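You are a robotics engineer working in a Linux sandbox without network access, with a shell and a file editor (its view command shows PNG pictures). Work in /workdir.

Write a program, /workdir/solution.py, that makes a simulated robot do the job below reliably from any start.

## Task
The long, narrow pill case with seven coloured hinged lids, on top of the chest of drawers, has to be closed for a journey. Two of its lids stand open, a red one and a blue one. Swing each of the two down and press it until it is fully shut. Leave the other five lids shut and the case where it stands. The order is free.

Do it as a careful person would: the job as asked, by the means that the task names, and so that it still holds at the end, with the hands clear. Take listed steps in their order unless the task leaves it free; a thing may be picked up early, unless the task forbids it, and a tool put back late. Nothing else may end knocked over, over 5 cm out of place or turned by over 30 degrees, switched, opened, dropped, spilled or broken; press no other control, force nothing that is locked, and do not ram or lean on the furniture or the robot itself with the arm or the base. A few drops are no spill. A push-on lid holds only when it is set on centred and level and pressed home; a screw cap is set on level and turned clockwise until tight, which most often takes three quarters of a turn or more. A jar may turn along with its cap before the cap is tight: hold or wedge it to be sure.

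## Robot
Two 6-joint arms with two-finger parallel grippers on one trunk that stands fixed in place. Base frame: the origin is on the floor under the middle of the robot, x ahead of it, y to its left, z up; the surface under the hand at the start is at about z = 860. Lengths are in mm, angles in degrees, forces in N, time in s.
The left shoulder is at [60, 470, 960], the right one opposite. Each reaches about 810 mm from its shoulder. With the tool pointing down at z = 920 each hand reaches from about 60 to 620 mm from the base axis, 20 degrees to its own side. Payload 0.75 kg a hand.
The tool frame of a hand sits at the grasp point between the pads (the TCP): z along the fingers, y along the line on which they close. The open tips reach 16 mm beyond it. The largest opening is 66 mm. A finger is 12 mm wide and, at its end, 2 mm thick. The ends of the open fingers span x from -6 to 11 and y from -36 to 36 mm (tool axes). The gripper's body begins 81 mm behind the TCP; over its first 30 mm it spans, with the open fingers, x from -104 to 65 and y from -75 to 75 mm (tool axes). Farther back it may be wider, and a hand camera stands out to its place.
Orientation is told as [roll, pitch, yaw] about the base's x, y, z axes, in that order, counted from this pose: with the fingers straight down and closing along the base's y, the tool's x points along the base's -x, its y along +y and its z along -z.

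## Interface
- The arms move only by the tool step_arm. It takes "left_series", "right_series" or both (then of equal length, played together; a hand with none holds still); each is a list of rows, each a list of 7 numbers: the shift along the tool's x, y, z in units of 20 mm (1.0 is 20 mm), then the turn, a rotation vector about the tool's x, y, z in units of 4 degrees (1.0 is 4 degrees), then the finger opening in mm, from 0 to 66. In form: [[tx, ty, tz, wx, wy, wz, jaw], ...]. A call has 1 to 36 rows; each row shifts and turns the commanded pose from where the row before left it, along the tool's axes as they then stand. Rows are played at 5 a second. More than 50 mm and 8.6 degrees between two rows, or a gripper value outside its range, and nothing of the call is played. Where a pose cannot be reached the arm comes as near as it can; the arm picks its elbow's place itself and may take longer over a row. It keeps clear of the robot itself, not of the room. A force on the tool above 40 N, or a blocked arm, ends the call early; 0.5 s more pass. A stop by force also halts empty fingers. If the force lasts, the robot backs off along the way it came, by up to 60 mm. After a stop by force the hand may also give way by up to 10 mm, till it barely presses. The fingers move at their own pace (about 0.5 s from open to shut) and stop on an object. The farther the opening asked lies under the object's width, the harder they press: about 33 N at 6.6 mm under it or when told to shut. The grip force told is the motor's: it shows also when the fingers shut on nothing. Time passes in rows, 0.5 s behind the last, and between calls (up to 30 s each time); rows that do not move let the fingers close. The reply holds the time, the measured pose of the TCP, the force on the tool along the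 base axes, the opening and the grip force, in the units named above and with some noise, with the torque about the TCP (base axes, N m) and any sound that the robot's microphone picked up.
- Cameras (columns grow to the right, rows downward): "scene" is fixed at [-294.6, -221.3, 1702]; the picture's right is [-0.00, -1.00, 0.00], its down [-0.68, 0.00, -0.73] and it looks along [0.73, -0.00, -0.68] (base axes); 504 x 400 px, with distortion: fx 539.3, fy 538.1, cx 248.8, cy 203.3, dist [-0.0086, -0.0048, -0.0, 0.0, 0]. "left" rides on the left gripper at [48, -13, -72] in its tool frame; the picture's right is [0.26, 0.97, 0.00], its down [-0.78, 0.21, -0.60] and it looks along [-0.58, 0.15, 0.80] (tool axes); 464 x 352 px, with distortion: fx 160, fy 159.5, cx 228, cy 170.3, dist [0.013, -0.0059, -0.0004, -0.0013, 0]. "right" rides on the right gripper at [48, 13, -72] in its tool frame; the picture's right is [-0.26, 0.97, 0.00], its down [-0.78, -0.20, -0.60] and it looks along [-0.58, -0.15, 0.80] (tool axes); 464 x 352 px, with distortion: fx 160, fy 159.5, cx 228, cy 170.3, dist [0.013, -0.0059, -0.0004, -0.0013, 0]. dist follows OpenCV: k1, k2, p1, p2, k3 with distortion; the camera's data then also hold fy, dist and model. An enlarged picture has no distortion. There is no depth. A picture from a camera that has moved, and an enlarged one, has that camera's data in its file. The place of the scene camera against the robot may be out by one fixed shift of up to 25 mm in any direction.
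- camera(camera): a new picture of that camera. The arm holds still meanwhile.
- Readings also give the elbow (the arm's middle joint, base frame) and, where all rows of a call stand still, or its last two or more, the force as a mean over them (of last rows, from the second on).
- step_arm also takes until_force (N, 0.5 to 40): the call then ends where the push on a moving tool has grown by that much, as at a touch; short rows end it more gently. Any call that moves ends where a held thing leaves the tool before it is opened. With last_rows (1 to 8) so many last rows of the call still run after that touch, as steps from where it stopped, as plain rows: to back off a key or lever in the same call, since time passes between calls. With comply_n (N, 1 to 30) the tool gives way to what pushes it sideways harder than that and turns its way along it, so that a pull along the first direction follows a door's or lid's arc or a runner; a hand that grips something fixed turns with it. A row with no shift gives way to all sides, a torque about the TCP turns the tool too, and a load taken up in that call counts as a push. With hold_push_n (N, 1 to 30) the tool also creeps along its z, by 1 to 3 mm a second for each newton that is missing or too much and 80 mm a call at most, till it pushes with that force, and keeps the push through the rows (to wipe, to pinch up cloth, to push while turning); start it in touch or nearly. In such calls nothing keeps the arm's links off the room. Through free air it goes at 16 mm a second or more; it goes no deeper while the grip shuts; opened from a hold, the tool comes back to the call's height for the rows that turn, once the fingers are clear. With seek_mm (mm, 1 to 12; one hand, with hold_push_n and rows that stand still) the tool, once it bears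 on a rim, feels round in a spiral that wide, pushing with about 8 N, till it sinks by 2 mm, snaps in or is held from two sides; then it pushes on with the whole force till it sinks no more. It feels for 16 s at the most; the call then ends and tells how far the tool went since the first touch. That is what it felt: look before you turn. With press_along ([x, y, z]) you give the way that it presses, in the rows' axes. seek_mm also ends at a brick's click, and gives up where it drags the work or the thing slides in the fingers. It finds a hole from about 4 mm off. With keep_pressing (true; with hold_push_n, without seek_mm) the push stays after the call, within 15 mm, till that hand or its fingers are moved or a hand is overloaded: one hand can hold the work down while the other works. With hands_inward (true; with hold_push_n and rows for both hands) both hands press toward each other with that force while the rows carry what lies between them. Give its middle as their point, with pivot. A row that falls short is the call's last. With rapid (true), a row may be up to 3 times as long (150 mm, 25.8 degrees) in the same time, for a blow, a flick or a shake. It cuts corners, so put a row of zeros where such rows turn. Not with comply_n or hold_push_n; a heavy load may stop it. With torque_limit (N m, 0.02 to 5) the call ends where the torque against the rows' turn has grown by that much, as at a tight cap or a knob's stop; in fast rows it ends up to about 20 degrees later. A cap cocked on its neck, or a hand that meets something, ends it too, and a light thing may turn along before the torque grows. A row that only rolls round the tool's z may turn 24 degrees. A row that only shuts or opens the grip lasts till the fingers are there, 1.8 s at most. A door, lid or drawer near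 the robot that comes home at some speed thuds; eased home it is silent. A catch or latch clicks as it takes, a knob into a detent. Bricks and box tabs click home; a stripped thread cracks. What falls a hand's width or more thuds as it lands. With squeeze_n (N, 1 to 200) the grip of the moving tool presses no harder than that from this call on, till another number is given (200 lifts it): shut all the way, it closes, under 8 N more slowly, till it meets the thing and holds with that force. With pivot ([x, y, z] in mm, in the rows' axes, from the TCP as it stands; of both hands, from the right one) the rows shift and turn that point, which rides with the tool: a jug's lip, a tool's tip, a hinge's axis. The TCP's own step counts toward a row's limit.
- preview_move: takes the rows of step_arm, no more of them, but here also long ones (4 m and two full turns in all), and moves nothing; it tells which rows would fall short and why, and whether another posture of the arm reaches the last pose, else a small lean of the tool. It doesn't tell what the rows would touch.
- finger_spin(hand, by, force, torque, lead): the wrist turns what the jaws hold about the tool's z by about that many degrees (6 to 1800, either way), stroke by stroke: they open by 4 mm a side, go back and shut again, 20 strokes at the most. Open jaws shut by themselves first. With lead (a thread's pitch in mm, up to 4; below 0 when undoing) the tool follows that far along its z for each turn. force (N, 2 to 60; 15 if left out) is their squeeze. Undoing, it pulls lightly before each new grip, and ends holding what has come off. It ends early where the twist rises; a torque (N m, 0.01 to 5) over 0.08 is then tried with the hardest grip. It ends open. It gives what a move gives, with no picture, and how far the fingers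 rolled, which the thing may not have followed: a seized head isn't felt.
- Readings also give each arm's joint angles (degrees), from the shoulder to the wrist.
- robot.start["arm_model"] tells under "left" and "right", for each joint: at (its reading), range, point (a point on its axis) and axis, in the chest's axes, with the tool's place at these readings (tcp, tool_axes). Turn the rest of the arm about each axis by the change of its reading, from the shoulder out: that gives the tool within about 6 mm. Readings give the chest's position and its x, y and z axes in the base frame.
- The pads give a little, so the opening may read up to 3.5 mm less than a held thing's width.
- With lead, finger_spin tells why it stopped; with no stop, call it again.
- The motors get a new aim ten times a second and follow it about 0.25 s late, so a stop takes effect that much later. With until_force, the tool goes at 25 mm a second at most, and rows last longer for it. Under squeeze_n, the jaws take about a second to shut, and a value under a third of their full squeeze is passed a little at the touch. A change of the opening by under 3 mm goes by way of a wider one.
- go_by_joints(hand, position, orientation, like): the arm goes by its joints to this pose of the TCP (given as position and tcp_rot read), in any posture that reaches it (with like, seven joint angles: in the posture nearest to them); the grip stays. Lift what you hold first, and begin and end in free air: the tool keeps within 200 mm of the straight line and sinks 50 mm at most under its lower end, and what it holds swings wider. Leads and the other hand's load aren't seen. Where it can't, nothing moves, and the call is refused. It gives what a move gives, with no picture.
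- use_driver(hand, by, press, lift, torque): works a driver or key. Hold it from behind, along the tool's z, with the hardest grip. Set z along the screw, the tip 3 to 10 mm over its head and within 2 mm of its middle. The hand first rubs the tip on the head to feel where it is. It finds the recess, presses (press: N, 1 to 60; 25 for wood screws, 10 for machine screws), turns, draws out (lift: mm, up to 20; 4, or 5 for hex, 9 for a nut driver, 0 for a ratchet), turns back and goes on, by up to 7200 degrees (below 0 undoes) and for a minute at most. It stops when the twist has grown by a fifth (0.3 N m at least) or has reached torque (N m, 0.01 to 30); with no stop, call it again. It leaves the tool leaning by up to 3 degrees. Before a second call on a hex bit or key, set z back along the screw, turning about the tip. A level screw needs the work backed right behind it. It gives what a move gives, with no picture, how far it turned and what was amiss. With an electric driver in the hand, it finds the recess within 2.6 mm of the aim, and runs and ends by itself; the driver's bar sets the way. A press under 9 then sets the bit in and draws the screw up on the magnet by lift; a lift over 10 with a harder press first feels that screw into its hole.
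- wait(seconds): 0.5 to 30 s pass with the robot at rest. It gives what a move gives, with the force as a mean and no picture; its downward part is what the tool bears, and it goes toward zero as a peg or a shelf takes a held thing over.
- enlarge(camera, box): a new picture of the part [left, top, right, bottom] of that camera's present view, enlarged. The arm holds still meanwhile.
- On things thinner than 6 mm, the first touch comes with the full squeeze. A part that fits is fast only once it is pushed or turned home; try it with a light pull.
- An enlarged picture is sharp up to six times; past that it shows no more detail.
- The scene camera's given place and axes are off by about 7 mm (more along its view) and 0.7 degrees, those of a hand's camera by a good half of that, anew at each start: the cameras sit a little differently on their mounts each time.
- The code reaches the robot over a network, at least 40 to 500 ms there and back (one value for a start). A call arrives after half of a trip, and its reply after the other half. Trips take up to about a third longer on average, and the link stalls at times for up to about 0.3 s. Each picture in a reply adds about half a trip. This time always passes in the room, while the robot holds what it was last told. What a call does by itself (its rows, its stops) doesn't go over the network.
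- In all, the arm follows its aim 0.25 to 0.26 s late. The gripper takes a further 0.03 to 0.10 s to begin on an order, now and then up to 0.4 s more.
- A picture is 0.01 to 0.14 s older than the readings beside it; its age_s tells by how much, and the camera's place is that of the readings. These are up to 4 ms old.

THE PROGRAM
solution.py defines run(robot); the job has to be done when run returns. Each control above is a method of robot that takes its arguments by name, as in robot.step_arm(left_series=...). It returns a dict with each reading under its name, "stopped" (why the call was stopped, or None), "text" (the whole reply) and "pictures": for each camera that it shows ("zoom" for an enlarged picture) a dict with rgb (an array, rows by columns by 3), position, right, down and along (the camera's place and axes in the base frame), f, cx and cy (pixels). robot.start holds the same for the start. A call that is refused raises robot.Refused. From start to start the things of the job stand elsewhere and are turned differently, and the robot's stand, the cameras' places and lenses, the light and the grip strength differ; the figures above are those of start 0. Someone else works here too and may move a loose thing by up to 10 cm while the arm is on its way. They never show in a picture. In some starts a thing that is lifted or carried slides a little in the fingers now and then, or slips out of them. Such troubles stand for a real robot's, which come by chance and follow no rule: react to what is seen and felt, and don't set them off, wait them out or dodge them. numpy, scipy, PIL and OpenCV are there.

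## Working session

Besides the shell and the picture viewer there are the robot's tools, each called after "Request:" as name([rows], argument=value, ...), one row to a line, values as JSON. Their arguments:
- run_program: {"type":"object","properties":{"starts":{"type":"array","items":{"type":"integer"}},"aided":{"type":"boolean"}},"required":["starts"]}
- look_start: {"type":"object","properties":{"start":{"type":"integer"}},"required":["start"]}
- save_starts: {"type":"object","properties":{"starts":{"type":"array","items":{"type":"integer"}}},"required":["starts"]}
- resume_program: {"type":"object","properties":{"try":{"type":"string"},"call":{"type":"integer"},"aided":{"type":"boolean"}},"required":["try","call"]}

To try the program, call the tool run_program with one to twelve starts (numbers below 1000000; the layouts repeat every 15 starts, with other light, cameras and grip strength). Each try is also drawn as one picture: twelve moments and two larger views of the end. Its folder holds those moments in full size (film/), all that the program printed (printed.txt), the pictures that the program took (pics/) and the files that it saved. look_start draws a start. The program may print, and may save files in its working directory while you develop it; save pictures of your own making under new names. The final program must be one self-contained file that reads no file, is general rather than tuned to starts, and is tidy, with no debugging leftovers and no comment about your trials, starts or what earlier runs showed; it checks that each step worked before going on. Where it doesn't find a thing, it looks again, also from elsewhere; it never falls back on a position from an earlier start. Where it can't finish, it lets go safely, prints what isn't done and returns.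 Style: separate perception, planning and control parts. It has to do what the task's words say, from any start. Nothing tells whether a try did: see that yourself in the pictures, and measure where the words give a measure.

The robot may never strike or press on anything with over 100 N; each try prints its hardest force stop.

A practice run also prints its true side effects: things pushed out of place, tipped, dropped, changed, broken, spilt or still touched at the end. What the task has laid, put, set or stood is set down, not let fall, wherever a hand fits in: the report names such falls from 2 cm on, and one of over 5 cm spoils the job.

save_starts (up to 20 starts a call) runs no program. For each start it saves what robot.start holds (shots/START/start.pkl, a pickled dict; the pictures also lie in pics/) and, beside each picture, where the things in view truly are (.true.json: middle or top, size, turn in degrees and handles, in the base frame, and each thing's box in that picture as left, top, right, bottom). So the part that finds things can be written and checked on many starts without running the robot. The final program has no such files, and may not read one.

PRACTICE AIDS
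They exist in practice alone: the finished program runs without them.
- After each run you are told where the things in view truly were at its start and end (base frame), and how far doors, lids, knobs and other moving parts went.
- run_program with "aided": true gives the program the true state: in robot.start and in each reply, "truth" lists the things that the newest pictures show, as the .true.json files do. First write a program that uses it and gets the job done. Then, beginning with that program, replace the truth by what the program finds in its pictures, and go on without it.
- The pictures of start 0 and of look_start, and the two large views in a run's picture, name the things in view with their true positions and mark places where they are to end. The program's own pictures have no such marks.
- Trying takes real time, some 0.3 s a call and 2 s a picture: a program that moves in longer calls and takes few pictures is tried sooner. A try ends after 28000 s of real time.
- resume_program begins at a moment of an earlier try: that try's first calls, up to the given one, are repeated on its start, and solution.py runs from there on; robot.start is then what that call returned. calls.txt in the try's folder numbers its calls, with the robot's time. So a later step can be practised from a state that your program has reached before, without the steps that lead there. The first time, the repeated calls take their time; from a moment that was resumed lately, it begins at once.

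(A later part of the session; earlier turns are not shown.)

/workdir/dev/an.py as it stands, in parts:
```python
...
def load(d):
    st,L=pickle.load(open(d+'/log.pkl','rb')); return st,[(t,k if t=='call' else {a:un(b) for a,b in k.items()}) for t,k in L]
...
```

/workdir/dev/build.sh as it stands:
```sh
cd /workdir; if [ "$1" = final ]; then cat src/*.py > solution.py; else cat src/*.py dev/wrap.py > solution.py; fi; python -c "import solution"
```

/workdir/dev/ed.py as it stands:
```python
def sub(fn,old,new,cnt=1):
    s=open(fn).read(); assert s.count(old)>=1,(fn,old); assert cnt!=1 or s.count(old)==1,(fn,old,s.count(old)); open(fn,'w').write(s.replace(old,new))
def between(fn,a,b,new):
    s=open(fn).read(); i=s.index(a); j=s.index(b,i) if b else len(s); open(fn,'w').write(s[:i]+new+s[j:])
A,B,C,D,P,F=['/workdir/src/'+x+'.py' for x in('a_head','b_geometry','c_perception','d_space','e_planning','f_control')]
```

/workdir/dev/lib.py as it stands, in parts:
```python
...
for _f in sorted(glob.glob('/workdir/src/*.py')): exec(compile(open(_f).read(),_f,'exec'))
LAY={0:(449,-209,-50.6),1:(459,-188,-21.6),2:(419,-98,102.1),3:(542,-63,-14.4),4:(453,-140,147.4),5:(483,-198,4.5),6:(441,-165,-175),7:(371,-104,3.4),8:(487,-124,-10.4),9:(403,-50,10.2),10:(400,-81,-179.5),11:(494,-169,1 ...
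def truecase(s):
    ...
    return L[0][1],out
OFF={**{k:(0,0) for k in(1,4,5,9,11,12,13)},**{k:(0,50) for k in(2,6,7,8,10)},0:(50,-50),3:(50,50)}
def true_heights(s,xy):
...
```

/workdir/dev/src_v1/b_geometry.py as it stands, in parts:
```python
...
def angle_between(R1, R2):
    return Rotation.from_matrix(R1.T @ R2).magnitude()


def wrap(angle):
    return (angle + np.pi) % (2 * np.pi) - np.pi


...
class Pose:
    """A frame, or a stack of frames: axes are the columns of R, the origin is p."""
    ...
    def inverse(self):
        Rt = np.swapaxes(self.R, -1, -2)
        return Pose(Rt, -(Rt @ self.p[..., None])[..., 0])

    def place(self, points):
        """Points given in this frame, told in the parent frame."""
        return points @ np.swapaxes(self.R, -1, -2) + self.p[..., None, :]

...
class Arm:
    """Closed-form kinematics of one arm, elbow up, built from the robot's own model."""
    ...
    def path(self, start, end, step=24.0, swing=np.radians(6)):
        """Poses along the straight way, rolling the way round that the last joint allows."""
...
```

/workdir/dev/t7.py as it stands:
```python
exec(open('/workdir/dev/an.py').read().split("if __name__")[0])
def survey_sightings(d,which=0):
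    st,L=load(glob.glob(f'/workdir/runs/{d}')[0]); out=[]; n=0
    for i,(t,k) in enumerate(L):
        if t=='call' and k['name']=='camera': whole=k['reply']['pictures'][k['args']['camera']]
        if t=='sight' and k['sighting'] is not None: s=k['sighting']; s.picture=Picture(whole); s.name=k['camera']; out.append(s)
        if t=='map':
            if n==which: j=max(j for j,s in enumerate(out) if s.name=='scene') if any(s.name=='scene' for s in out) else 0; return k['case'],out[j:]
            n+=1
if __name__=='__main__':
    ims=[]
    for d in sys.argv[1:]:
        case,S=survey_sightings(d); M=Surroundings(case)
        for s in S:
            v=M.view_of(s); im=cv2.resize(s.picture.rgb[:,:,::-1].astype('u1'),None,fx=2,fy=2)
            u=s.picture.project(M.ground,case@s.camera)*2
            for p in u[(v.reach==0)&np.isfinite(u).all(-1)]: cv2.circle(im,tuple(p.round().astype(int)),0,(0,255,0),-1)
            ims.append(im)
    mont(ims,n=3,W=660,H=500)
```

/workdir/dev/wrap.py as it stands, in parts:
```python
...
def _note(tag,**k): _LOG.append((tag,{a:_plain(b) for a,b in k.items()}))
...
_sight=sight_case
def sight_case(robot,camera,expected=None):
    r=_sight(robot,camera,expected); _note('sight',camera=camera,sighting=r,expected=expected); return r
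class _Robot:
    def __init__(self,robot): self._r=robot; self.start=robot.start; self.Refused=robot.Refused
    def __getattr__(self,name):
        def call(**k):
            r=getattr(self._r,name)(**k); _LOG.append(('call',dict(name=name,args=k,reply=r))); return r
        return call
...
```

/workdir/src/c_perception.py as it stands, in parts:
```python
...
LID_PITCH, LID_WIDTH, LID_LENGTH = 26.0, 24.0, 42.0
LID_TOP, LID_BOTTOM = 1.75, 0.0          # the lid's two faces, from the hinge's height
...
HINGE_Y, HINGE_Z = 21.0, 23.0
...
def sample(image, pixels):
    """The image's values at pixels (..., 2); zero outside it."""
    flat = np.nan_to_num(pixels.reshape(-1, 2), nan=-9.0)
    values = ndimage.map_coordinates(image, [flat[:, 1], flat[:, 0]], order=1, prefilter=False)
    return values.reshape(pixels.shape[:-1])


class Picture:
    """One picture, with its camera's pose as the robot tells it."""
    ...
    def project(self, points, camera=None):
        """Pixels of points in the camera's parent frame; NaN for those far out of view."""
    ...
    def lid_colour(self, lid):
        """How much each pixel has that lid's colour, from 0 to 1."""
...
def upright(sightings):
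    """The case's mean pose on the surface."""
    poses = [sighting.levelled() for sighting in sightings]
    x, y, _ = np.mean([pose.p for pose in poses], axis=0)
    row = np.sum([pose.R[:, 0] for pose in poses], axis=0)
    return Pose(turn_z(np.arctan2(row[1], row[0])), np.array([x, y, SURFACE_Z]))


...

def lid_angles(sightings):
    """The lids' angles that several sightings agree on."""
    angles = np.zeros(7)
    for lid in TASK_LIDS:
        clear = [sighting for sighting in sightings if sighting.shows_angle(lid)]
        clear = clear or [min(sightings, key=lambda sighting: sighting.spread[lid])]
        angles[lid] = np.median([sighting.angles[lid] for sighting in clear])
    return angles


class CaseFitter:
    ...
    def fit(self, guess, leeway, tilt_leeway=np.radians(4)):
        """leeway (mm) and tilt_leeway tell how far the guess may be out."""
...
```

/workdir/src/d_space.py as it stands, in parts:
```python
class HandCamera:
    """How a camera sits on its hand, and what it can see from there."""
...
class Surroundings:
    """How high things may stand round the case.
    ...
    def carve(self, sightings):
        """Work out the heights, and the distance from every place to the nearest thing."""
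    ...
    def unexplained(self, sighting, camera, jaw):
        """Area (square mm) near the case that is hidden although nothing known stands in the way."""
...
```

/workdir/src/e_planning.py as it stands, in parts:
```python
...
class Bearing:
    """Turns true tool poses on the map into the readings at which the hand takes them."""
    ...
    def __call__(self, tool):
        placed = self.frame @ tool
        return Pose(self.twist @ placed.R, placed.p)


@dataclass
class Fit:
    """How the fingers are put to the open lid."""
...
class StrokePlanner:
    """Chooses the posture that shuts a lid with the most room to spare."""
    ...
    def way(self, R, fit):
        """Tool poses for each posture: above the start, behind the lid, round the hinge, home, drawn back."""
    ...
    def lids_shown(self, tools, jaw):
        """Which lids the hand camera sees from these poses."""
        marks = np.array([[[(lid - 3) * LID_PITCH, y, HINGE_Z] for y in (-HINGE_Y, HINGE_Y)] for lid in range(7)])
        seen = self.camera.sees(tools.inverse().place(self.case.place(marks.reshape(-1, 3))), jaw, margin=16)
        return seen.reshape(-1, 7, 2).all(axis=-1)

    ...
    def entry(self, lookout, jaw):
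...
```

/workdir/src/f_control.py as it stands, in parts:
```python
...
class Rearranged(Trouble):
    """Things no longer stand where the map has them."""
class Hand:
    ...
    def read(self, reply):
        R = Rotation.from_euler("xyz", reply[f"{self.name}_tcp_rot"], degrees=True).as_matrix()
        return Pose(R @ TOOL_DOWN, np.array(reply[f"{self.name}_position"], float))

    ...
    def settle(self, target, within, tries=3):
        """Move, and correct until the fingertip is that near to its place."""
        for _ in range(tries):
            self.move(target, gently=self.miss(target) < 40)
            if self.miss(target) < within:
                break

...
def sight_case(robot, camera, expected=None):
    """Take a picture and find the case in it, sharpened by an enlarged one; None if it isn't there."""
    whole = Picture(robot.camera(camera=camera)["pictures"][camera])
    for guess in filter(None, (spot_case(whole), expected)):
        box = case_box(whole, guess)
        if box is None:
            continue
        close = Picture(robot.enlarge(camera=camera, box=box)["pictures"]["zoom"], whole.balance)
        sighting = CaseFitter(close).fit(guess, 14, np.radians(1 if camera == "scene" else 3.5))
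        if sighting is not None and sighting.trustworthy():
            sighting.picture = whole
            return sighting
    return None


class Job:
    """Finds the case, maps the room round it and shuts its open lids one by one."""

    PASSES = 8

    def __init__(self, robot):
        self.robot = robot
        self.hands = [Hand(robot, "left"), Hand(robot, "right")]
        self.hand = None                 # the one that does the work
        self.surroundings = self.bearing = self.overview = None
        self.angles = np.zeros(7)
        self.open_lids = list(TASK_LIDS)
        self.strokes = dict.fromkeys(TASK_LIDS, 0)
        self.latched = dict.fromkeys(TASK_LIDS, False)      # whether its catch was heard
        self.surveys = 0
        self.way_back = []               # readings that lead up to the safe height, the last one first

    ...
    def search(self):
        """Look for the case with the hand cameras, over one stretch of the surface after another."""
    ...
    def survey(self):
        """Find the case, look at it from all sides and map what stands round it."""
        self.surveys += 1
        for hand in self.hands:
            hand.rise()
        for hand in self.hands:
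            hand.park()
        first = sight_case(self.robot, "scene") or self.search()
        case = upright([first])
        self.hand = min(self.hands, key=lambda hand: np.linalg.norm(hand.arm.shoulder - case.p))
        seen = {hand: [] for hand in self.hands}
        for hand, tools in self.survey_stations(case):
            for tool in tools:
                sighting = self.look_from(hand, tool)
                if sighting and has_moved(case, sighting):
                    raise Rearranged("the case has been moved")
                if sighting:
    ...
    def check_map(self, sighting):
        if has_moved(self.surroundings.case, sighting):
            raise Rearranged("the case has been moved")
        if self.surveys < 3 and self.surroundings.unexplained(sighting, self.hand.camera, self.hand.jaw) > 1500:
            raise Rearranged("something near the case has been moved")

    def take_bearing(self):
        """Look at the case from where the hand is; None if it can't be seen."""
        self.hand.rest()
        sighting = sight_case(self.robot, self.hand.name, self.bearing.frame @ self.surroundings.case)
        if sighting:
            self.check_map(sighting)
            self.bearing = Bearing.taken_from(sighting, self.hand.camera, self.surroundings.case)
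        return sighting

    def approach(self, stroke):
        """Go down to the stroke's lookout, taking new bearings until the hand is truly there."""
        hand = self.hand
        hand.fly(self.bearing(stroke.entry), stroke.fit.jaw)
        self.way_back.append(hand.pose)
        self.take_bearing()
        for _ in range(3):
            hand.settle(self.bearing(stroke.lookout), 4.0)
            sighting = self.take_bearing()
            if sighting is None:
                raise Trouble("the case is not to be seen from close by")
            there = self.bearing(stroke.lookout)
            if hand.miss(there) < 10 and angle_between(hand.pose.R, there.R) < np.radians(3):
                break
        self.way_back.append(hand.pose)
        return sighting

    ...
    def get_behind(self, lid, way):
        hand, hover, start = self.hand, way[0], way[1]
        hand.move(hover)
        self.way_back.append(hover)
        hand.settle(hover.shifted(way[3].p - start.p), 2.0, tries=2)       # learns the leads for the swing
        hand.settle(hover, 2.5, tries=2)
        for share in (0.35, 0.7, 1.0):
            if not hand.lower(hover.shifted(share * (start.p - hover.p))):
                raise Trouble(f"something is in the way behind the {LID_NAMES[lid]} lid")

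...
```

```bash
cd /workdir; sed -i 's/13:(422,-124,-134.7)}/13:(422,-124,-134.7),14:(419,-177,-73.5)}/; s/0:(50,-50),3:(50,50)}/0:(50,-50),3:(50,50),14:(0,-50)}/' dev/lib.py; python dev/an.py 009 -m
```

```text
== 21 L6 mount True [ 3.6  1.8 -3.1]; map off [-2. 11.] under 10 unexpl 0 nosight 0
  lid0 a110 tilt 30 over 9 jaw34 gap8/0 shift 6/1,6/1,1/1 err z-1..+2 x2 truegap [32. 36.] end [ -2. -52.   7.] by 4 fz 7/3 [('click', 2)] after 2.0
  lid4 a112 tilt 5 over 11 jaw34 gap8/0 shift 8/3,5/1,1/0 err z-2..+2 x2 truegap [ 5. 59.] end [ -7. -50.   1.] by 5 fz 19/5 [('click', 1)] after -2.3
== 24 L9 mount True [ 2.2  2.3 -3.5]; map off [2. 9.] under 8 unexpl 0 nosight 0
  lid0 a110 tilt 0 over 17 jaw0 gap8/0 shift 15/3,3/1,1/0 err z-4..+2 x1 truegap [65. 49.] end [  1. -32.   2.] by 5 fz 14/5 [('click', 2)] after -2.4
  lid4 a111 tilt 10 over 14 jaw34 gap8/0 shift 9/2,8/1,1/1 err z-1..+1 x1 truegap [11. 50.] end [ -6. -49.   3.] by 6 fz 6/4 [('click', 3)] after -0.7
== 27 L12 mount True [ 1.5 -2.9 -5. ]; map off [2. 3.] under 16 unexpl 0 nosight 0
  lid0 a109 tilt 20 over 20 jaw34 gap8/0 shift 4/2,8/2,1/1 err z-4..+5 x2 truegap [33. 41.] end [  1. -48.  -2.] by 4 fz 8/4 [('click', 1)] after -1.9
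  lid4 a107 tilt 40 over 26 jaw34 gap3.5/-6 shift 15/1,5/1,1/1 err z-3..+2 x1 truegap [ 9. 28.] end [  1. -49.   1.] by 5 fz 6/5 [('click', 2)] after -0.0
== 29 L14 mount True [ 3.5  1.  -4.6]; map off [-4. -8.] under 12 unexpl 0 nosight 0
  lid0 a111 tilt 5 over 18 jaw0 gap8/0 shift 10/5,5/2,1/0 err z-1..+2 x2 truegap [46. 34.] end [ -1. -33.   3.] by 5 fz 14/5 [('click', 2)] after -0.5
  lid4 a113 tilt 0 over 6 jaw34 gap8/0 shift 13/1,4/2,1/0 err z-3..+1 x2 truegap [91. 65.] end [ -7. -49.   2.] by 5 fz 19/5 [('click', 1)] after -1.2
== 33 L3 mount True [-3.7 -3.9 -1.1]; map off [11. -1.] under 0 unexpl 0 nosight 0
  lid0 a110 tilt 20 over 15 jaw34 gap8/0 shift 11/2,5/1,0/0 err z-2..+7 x1 truegap [56. 65.] end [  1. -50.  -1.] by 5 fz 9/5 [('click', 1)] after 0.1
  lid4 a109 tilt 40 over 14 jaw34 gap8/0 shift 8/1,6/1,1/0 err z-3..+1 x1 truegap [50. 44.] end [  2. -48.   5.] by 5 fz 10/4 [('click', 1)] after 0.2
```

View /workdir/runs/009_start27/film.png

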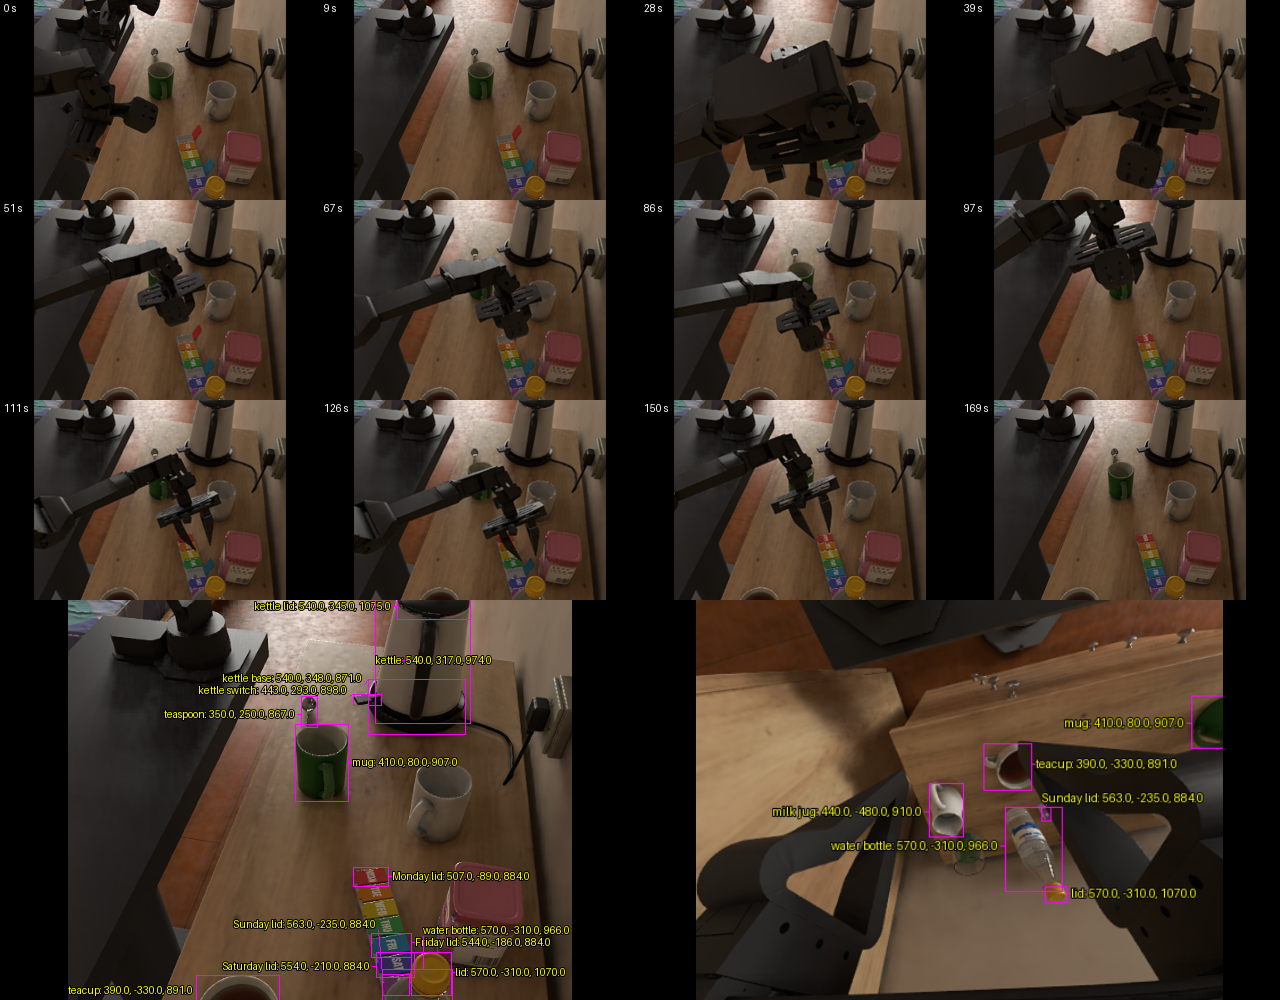

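```bash
cd /workdir; cat > dev/t11.py <<'E'
exec(open('/workdir/dev/t7.py').read().split("if __name__=='__main__':\n    ims")[0])
for a in sys.argv[1:]:
  for d in sorted(glob.glob(f'/workdir/runs/{a}*')):
    st,L=load(d); n=os.path.basename(d); case,S=survey_sightings(n); M=Surroundings(case); M.carve(S); H=M.heights.copy(); Sf=M.surface.copy()
    cam=HandCamera(st['pictures']['right'],rd(st,'right')); on=False; out=[]; mv=[]; hov=[]
    for t,k in L:
        if t=='mount': cam.mount=k['mount']
        if t=='map':
            if on: break
            on=True
        if t=='call' and k['name']=='camera': whole=k['reply']['pictures'][k['args']['camera']]
        if t=='plan':
            jaw=k['stroke'].fit.jaw; cnt=0; pl=StrokePlanner(Arm('right',st),cam,M,Bearing(),k['angles'],k['lid']); hov.append(''.join(map(str,pl.lids_shown(pl.way(k['stroke'].entry.R[None],k['stroke'].fit)[0][:1],jaw)[0]*1)))
        if t=='sight' and k['sighting'] is not None:
            s=k['sighting']; s.picture=Picture(whole); now=upright([s]); mv.append('%.0f/%.0f'%(np.linalg.norm(now.p-case.p),np.degrees(angle_between(now.R,case.R))))
            if on and hov and cnt<2:
                cnt+=1; r=[]
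                for dist in (0,4,6,9):
                    v=[]
                    for dx,dy in ((1,0),(-1,0),(0,1),(0,-1))[:4 if dist else 1]:
                        M.heights=np.roll(H,(dx*dist,dy*dist),(0,1)); M.surface=np.roll(Sf,(dx*dist,dy*dist),(0,1)); v.append(int(M.unexplained(s,cam,jaw)))
                    r.append(sorted(v)[:2])
                out.append(r)
    print(n,' '.join(mv),hov)
    for r in out[:2]: print('    ',r)
E
python dev/t11.py 008 009
```

```text
008_start0 16/0 19/2 2/0 7/1 8/0 6/0 12/0 12/0 5/1 8/0 9/0 11/0 ['0011111', '0000001']
     [[0], [0, 0], [0, 0], [0, 0]]
     [[0], [0, 0], [0, 0], [0, 0]]
008_start11 24/0 26/1 5/0 10/0 6/0 5/0 12/1 11/1 7/0 5/1 6/1 12/0 ['0000010', '0000000']
     [[0], [0, 0], [0, 0], [0, 368]]
     [[0], [0, 0], [0, 0], [0, 0]]
008_start12 16/2 26/0 8/0 4/1 4/1 9/1 10/0 9/1 11/1 13/2 11/1 14/2 27/1 37/3 19/3 19/3 16/4 ['1100000', '0111000', '0111000']
     [[0], [0, 0], [0, 0], [0, 0]]
     [[0], [0, 0], [0, 0], [0, 0]]
008_start3 17/0 10/4 7/1 14/1 7/0 11/1 14/2 13/2 7/1 6/2 11/4 9/2 ['0111111', '0000011']
     [[0], [0, 0], [0, 0], [0, 320]]
     [[0], [0, 0], [0, 0], [0, 0]]
008_start6 20/1 11/0 5/0 7/0 5/1 7/0 8/0 8/1 10/2 9/0 10/1 8/2 ['0000000', '0111000']
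     [[0], [0, 0], [0, 0], [240, 752]]
     [[0], [0, 0], [0, 0], [288, 704]]
008_start9 9/1 31/3 11/1 13/0 2/0 6/0 8/1 9/1 14/0 15/0 10/2 31/3 12/1 19/0 3/0 ['0111111', '0111100', '0111100']
     [[0], [0, 0], [0, 0], [0, 304]]
     [[0], [0, 0], [0, 0], [0, 0]]
009_start21 35/1 17/1 3/0 6/0 4/0 5/0 12/1 14/1 7/0 8/1 7/1 7/0 ['1000011', '1111000']
     [[0], [0, 0], [0, 0], [0, 400]]
     [[0], [0, 0], [0, 0], [0, 288]]
009_start24 8/0 23/2 10/0 18/0 8/0 9/1 9/0 10/1 23/0 15/1 13/1 20/1 ['0111111', '0111000']
     [[0], [0, 0], [0, 0], [320, 400]]
     [[0], [0, 0], [0, 0], [0, 0]]
009_start27 24/4 17/1 6/0 13/1 19/0 5/0 5/2 6/1 12/2 11/3 12/3 8/1 ['1000000', '0000111']
     [[0], [0, 0], [0, 0], [0, 0]]
     [[0], [0, 0], [0, 0], [0, 0]]
009_start29 14/1 11/0 14/1 27/2 14/1 23/1 15/1 15/1 3/1 6/0 6/0 22/2 ['1111111', '0111000']
     [[0], [0, 0], [0, 0], [144, 352]]
     [[0], [0, 0], [0, 0], [0, 0]]
009_start33 8/2 13/4 4/0 10/0 7/1 9/1 9/1 10/1 8/1 16/2 15/2 12/1 ['1000000', '0000011']
     [[0], [0, 0], [0, 0], [0, 0]]
     [[0], [0, 0], [0, 0], [0, 0]]
```

```bash
cd /workdir; python - <<'E'
exec(open('/workdir/dev/ed.py').read())
sub(C,'''def lid_angles(sightings):''','''def seems_shifted(picture, case):
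    """Whether the shut lids' colours fit clearly better elsewhere; part of the case may be hidden."""
    cell = 2.0
    ticks = np.arange(-200, 201, cell)
    level = np.stack(np.meshgrid(ticks, ticks, [HINGE_Z + LID_TOP], indexing="ij"), axis=-1)[:, :, 0]
    pixels = picture.project(case.place(level))
    fit = 0.0
    for lid in (1, 2, 5, 6):               # green is left out as too common a colour
        share = cv2.blur(sample(picture.lid_colour(lid), pixels), (21, 13))
        fit = fit + np.roll(share, round((3 - lid) * LID_PITCH / cell), axis=0)
    away = np.linalg.norm(level[..., :2], axis=-1)
    return fit[away < 120].max() > 1.1 * fit[away < 6].max() + 0.3


def lid_angles(sightings):''')
sub(F,'''    def take_bearing(self):''','''    def check_case(self, close=False):
        """Make sure that the case still stands where it was surveyed, and from close by where it is aimed at."""
        hand, expected = self.hand, {}
        if self.fixed_view:
            expected["scene"] = self.fixed_view.case
        if close:
            true = self.bearing.true_pose(hand.pose) @ hand.camera.mount
            expected[hand.name] = hand.pose @ hand.camera.told @ true.inverse() @ self.surroundings.case
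        for camera, case in expected.items():
            if self.surveys < self.WARY_SURVEYS and seems_shifted(take_picture(self.robot, camera), case):
                raise Rearranged("the case has been moved")

    def take_bearing(self):''')
sub(F,'if self.surveys < 3 and self.surroundings.unexplained(sighting, self.hand.camera, self.hand.jaw) > 1500:',
 'strange = self.surroundings.unexplained(sighting, self.hand.camera, self.hand.jaw)\n        if self.surveys < self.WARY_SURVEYS and strange > 1200:')
sub(F,'    PASSES = 8\n','    PASSES = 8\n    WARY_SURVEYS = 4                     # after so many, mere hints of a change start no further one\n')
sub(F,'self.surroundings = self.bearing = self.overview = None','self.surroundings = self.bearing = self.overview = self.fixed_view = None')
sub(F,'''        first = sight_case(self.robot, "scene") or self.search()
''','''        self.fixed_view = sight_case(self.robot, "scene")
        first = self.fixed_view or self.search()
''')
sub(F,'''def sight_case(robot''','''def take_picture(robot, camera):
    return Picture(robot.camera(camera=camera)["pictures"][camera])


def sight_case(robot''')
sub(F,'''whole = Picture(robot.camera(camera=camera)["pictures"][camera])''','whole = take_picture(robot, camera)')
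sub(F,'''        self.way_back.append(hand.pose)
        self.take_bearing()
''','''        self.way_back.append(hand.pose)
        self.take_bearing()
        self.check_case()
''')
sub(F,'''        hand.settle(hover, 2.5, tries=2)
''','''        hand.settle(hover, 2.5, tries=2)
        self.check_case(close=True)
''')
sub(P,'''        return Pose(self.twist @ placed.R, placed.p)
''','''        return Pose(self.twist @ placed.R, placed.p)

    def true_pose(self, reading):
        return self.frame.inverse() @ Pose(self.twist.T @ reading.R, reading.p)
''')
sub('/workdir/dev/wrap.py','class _Robot:','''_ss=seems_shifted
def seems_shifted(p,c):
    r=_ss(p,c); _note('still',case=c,moved=r); return r
class _Robot:''')
E
sh dev/build.sh
```

```text
(no output)
```

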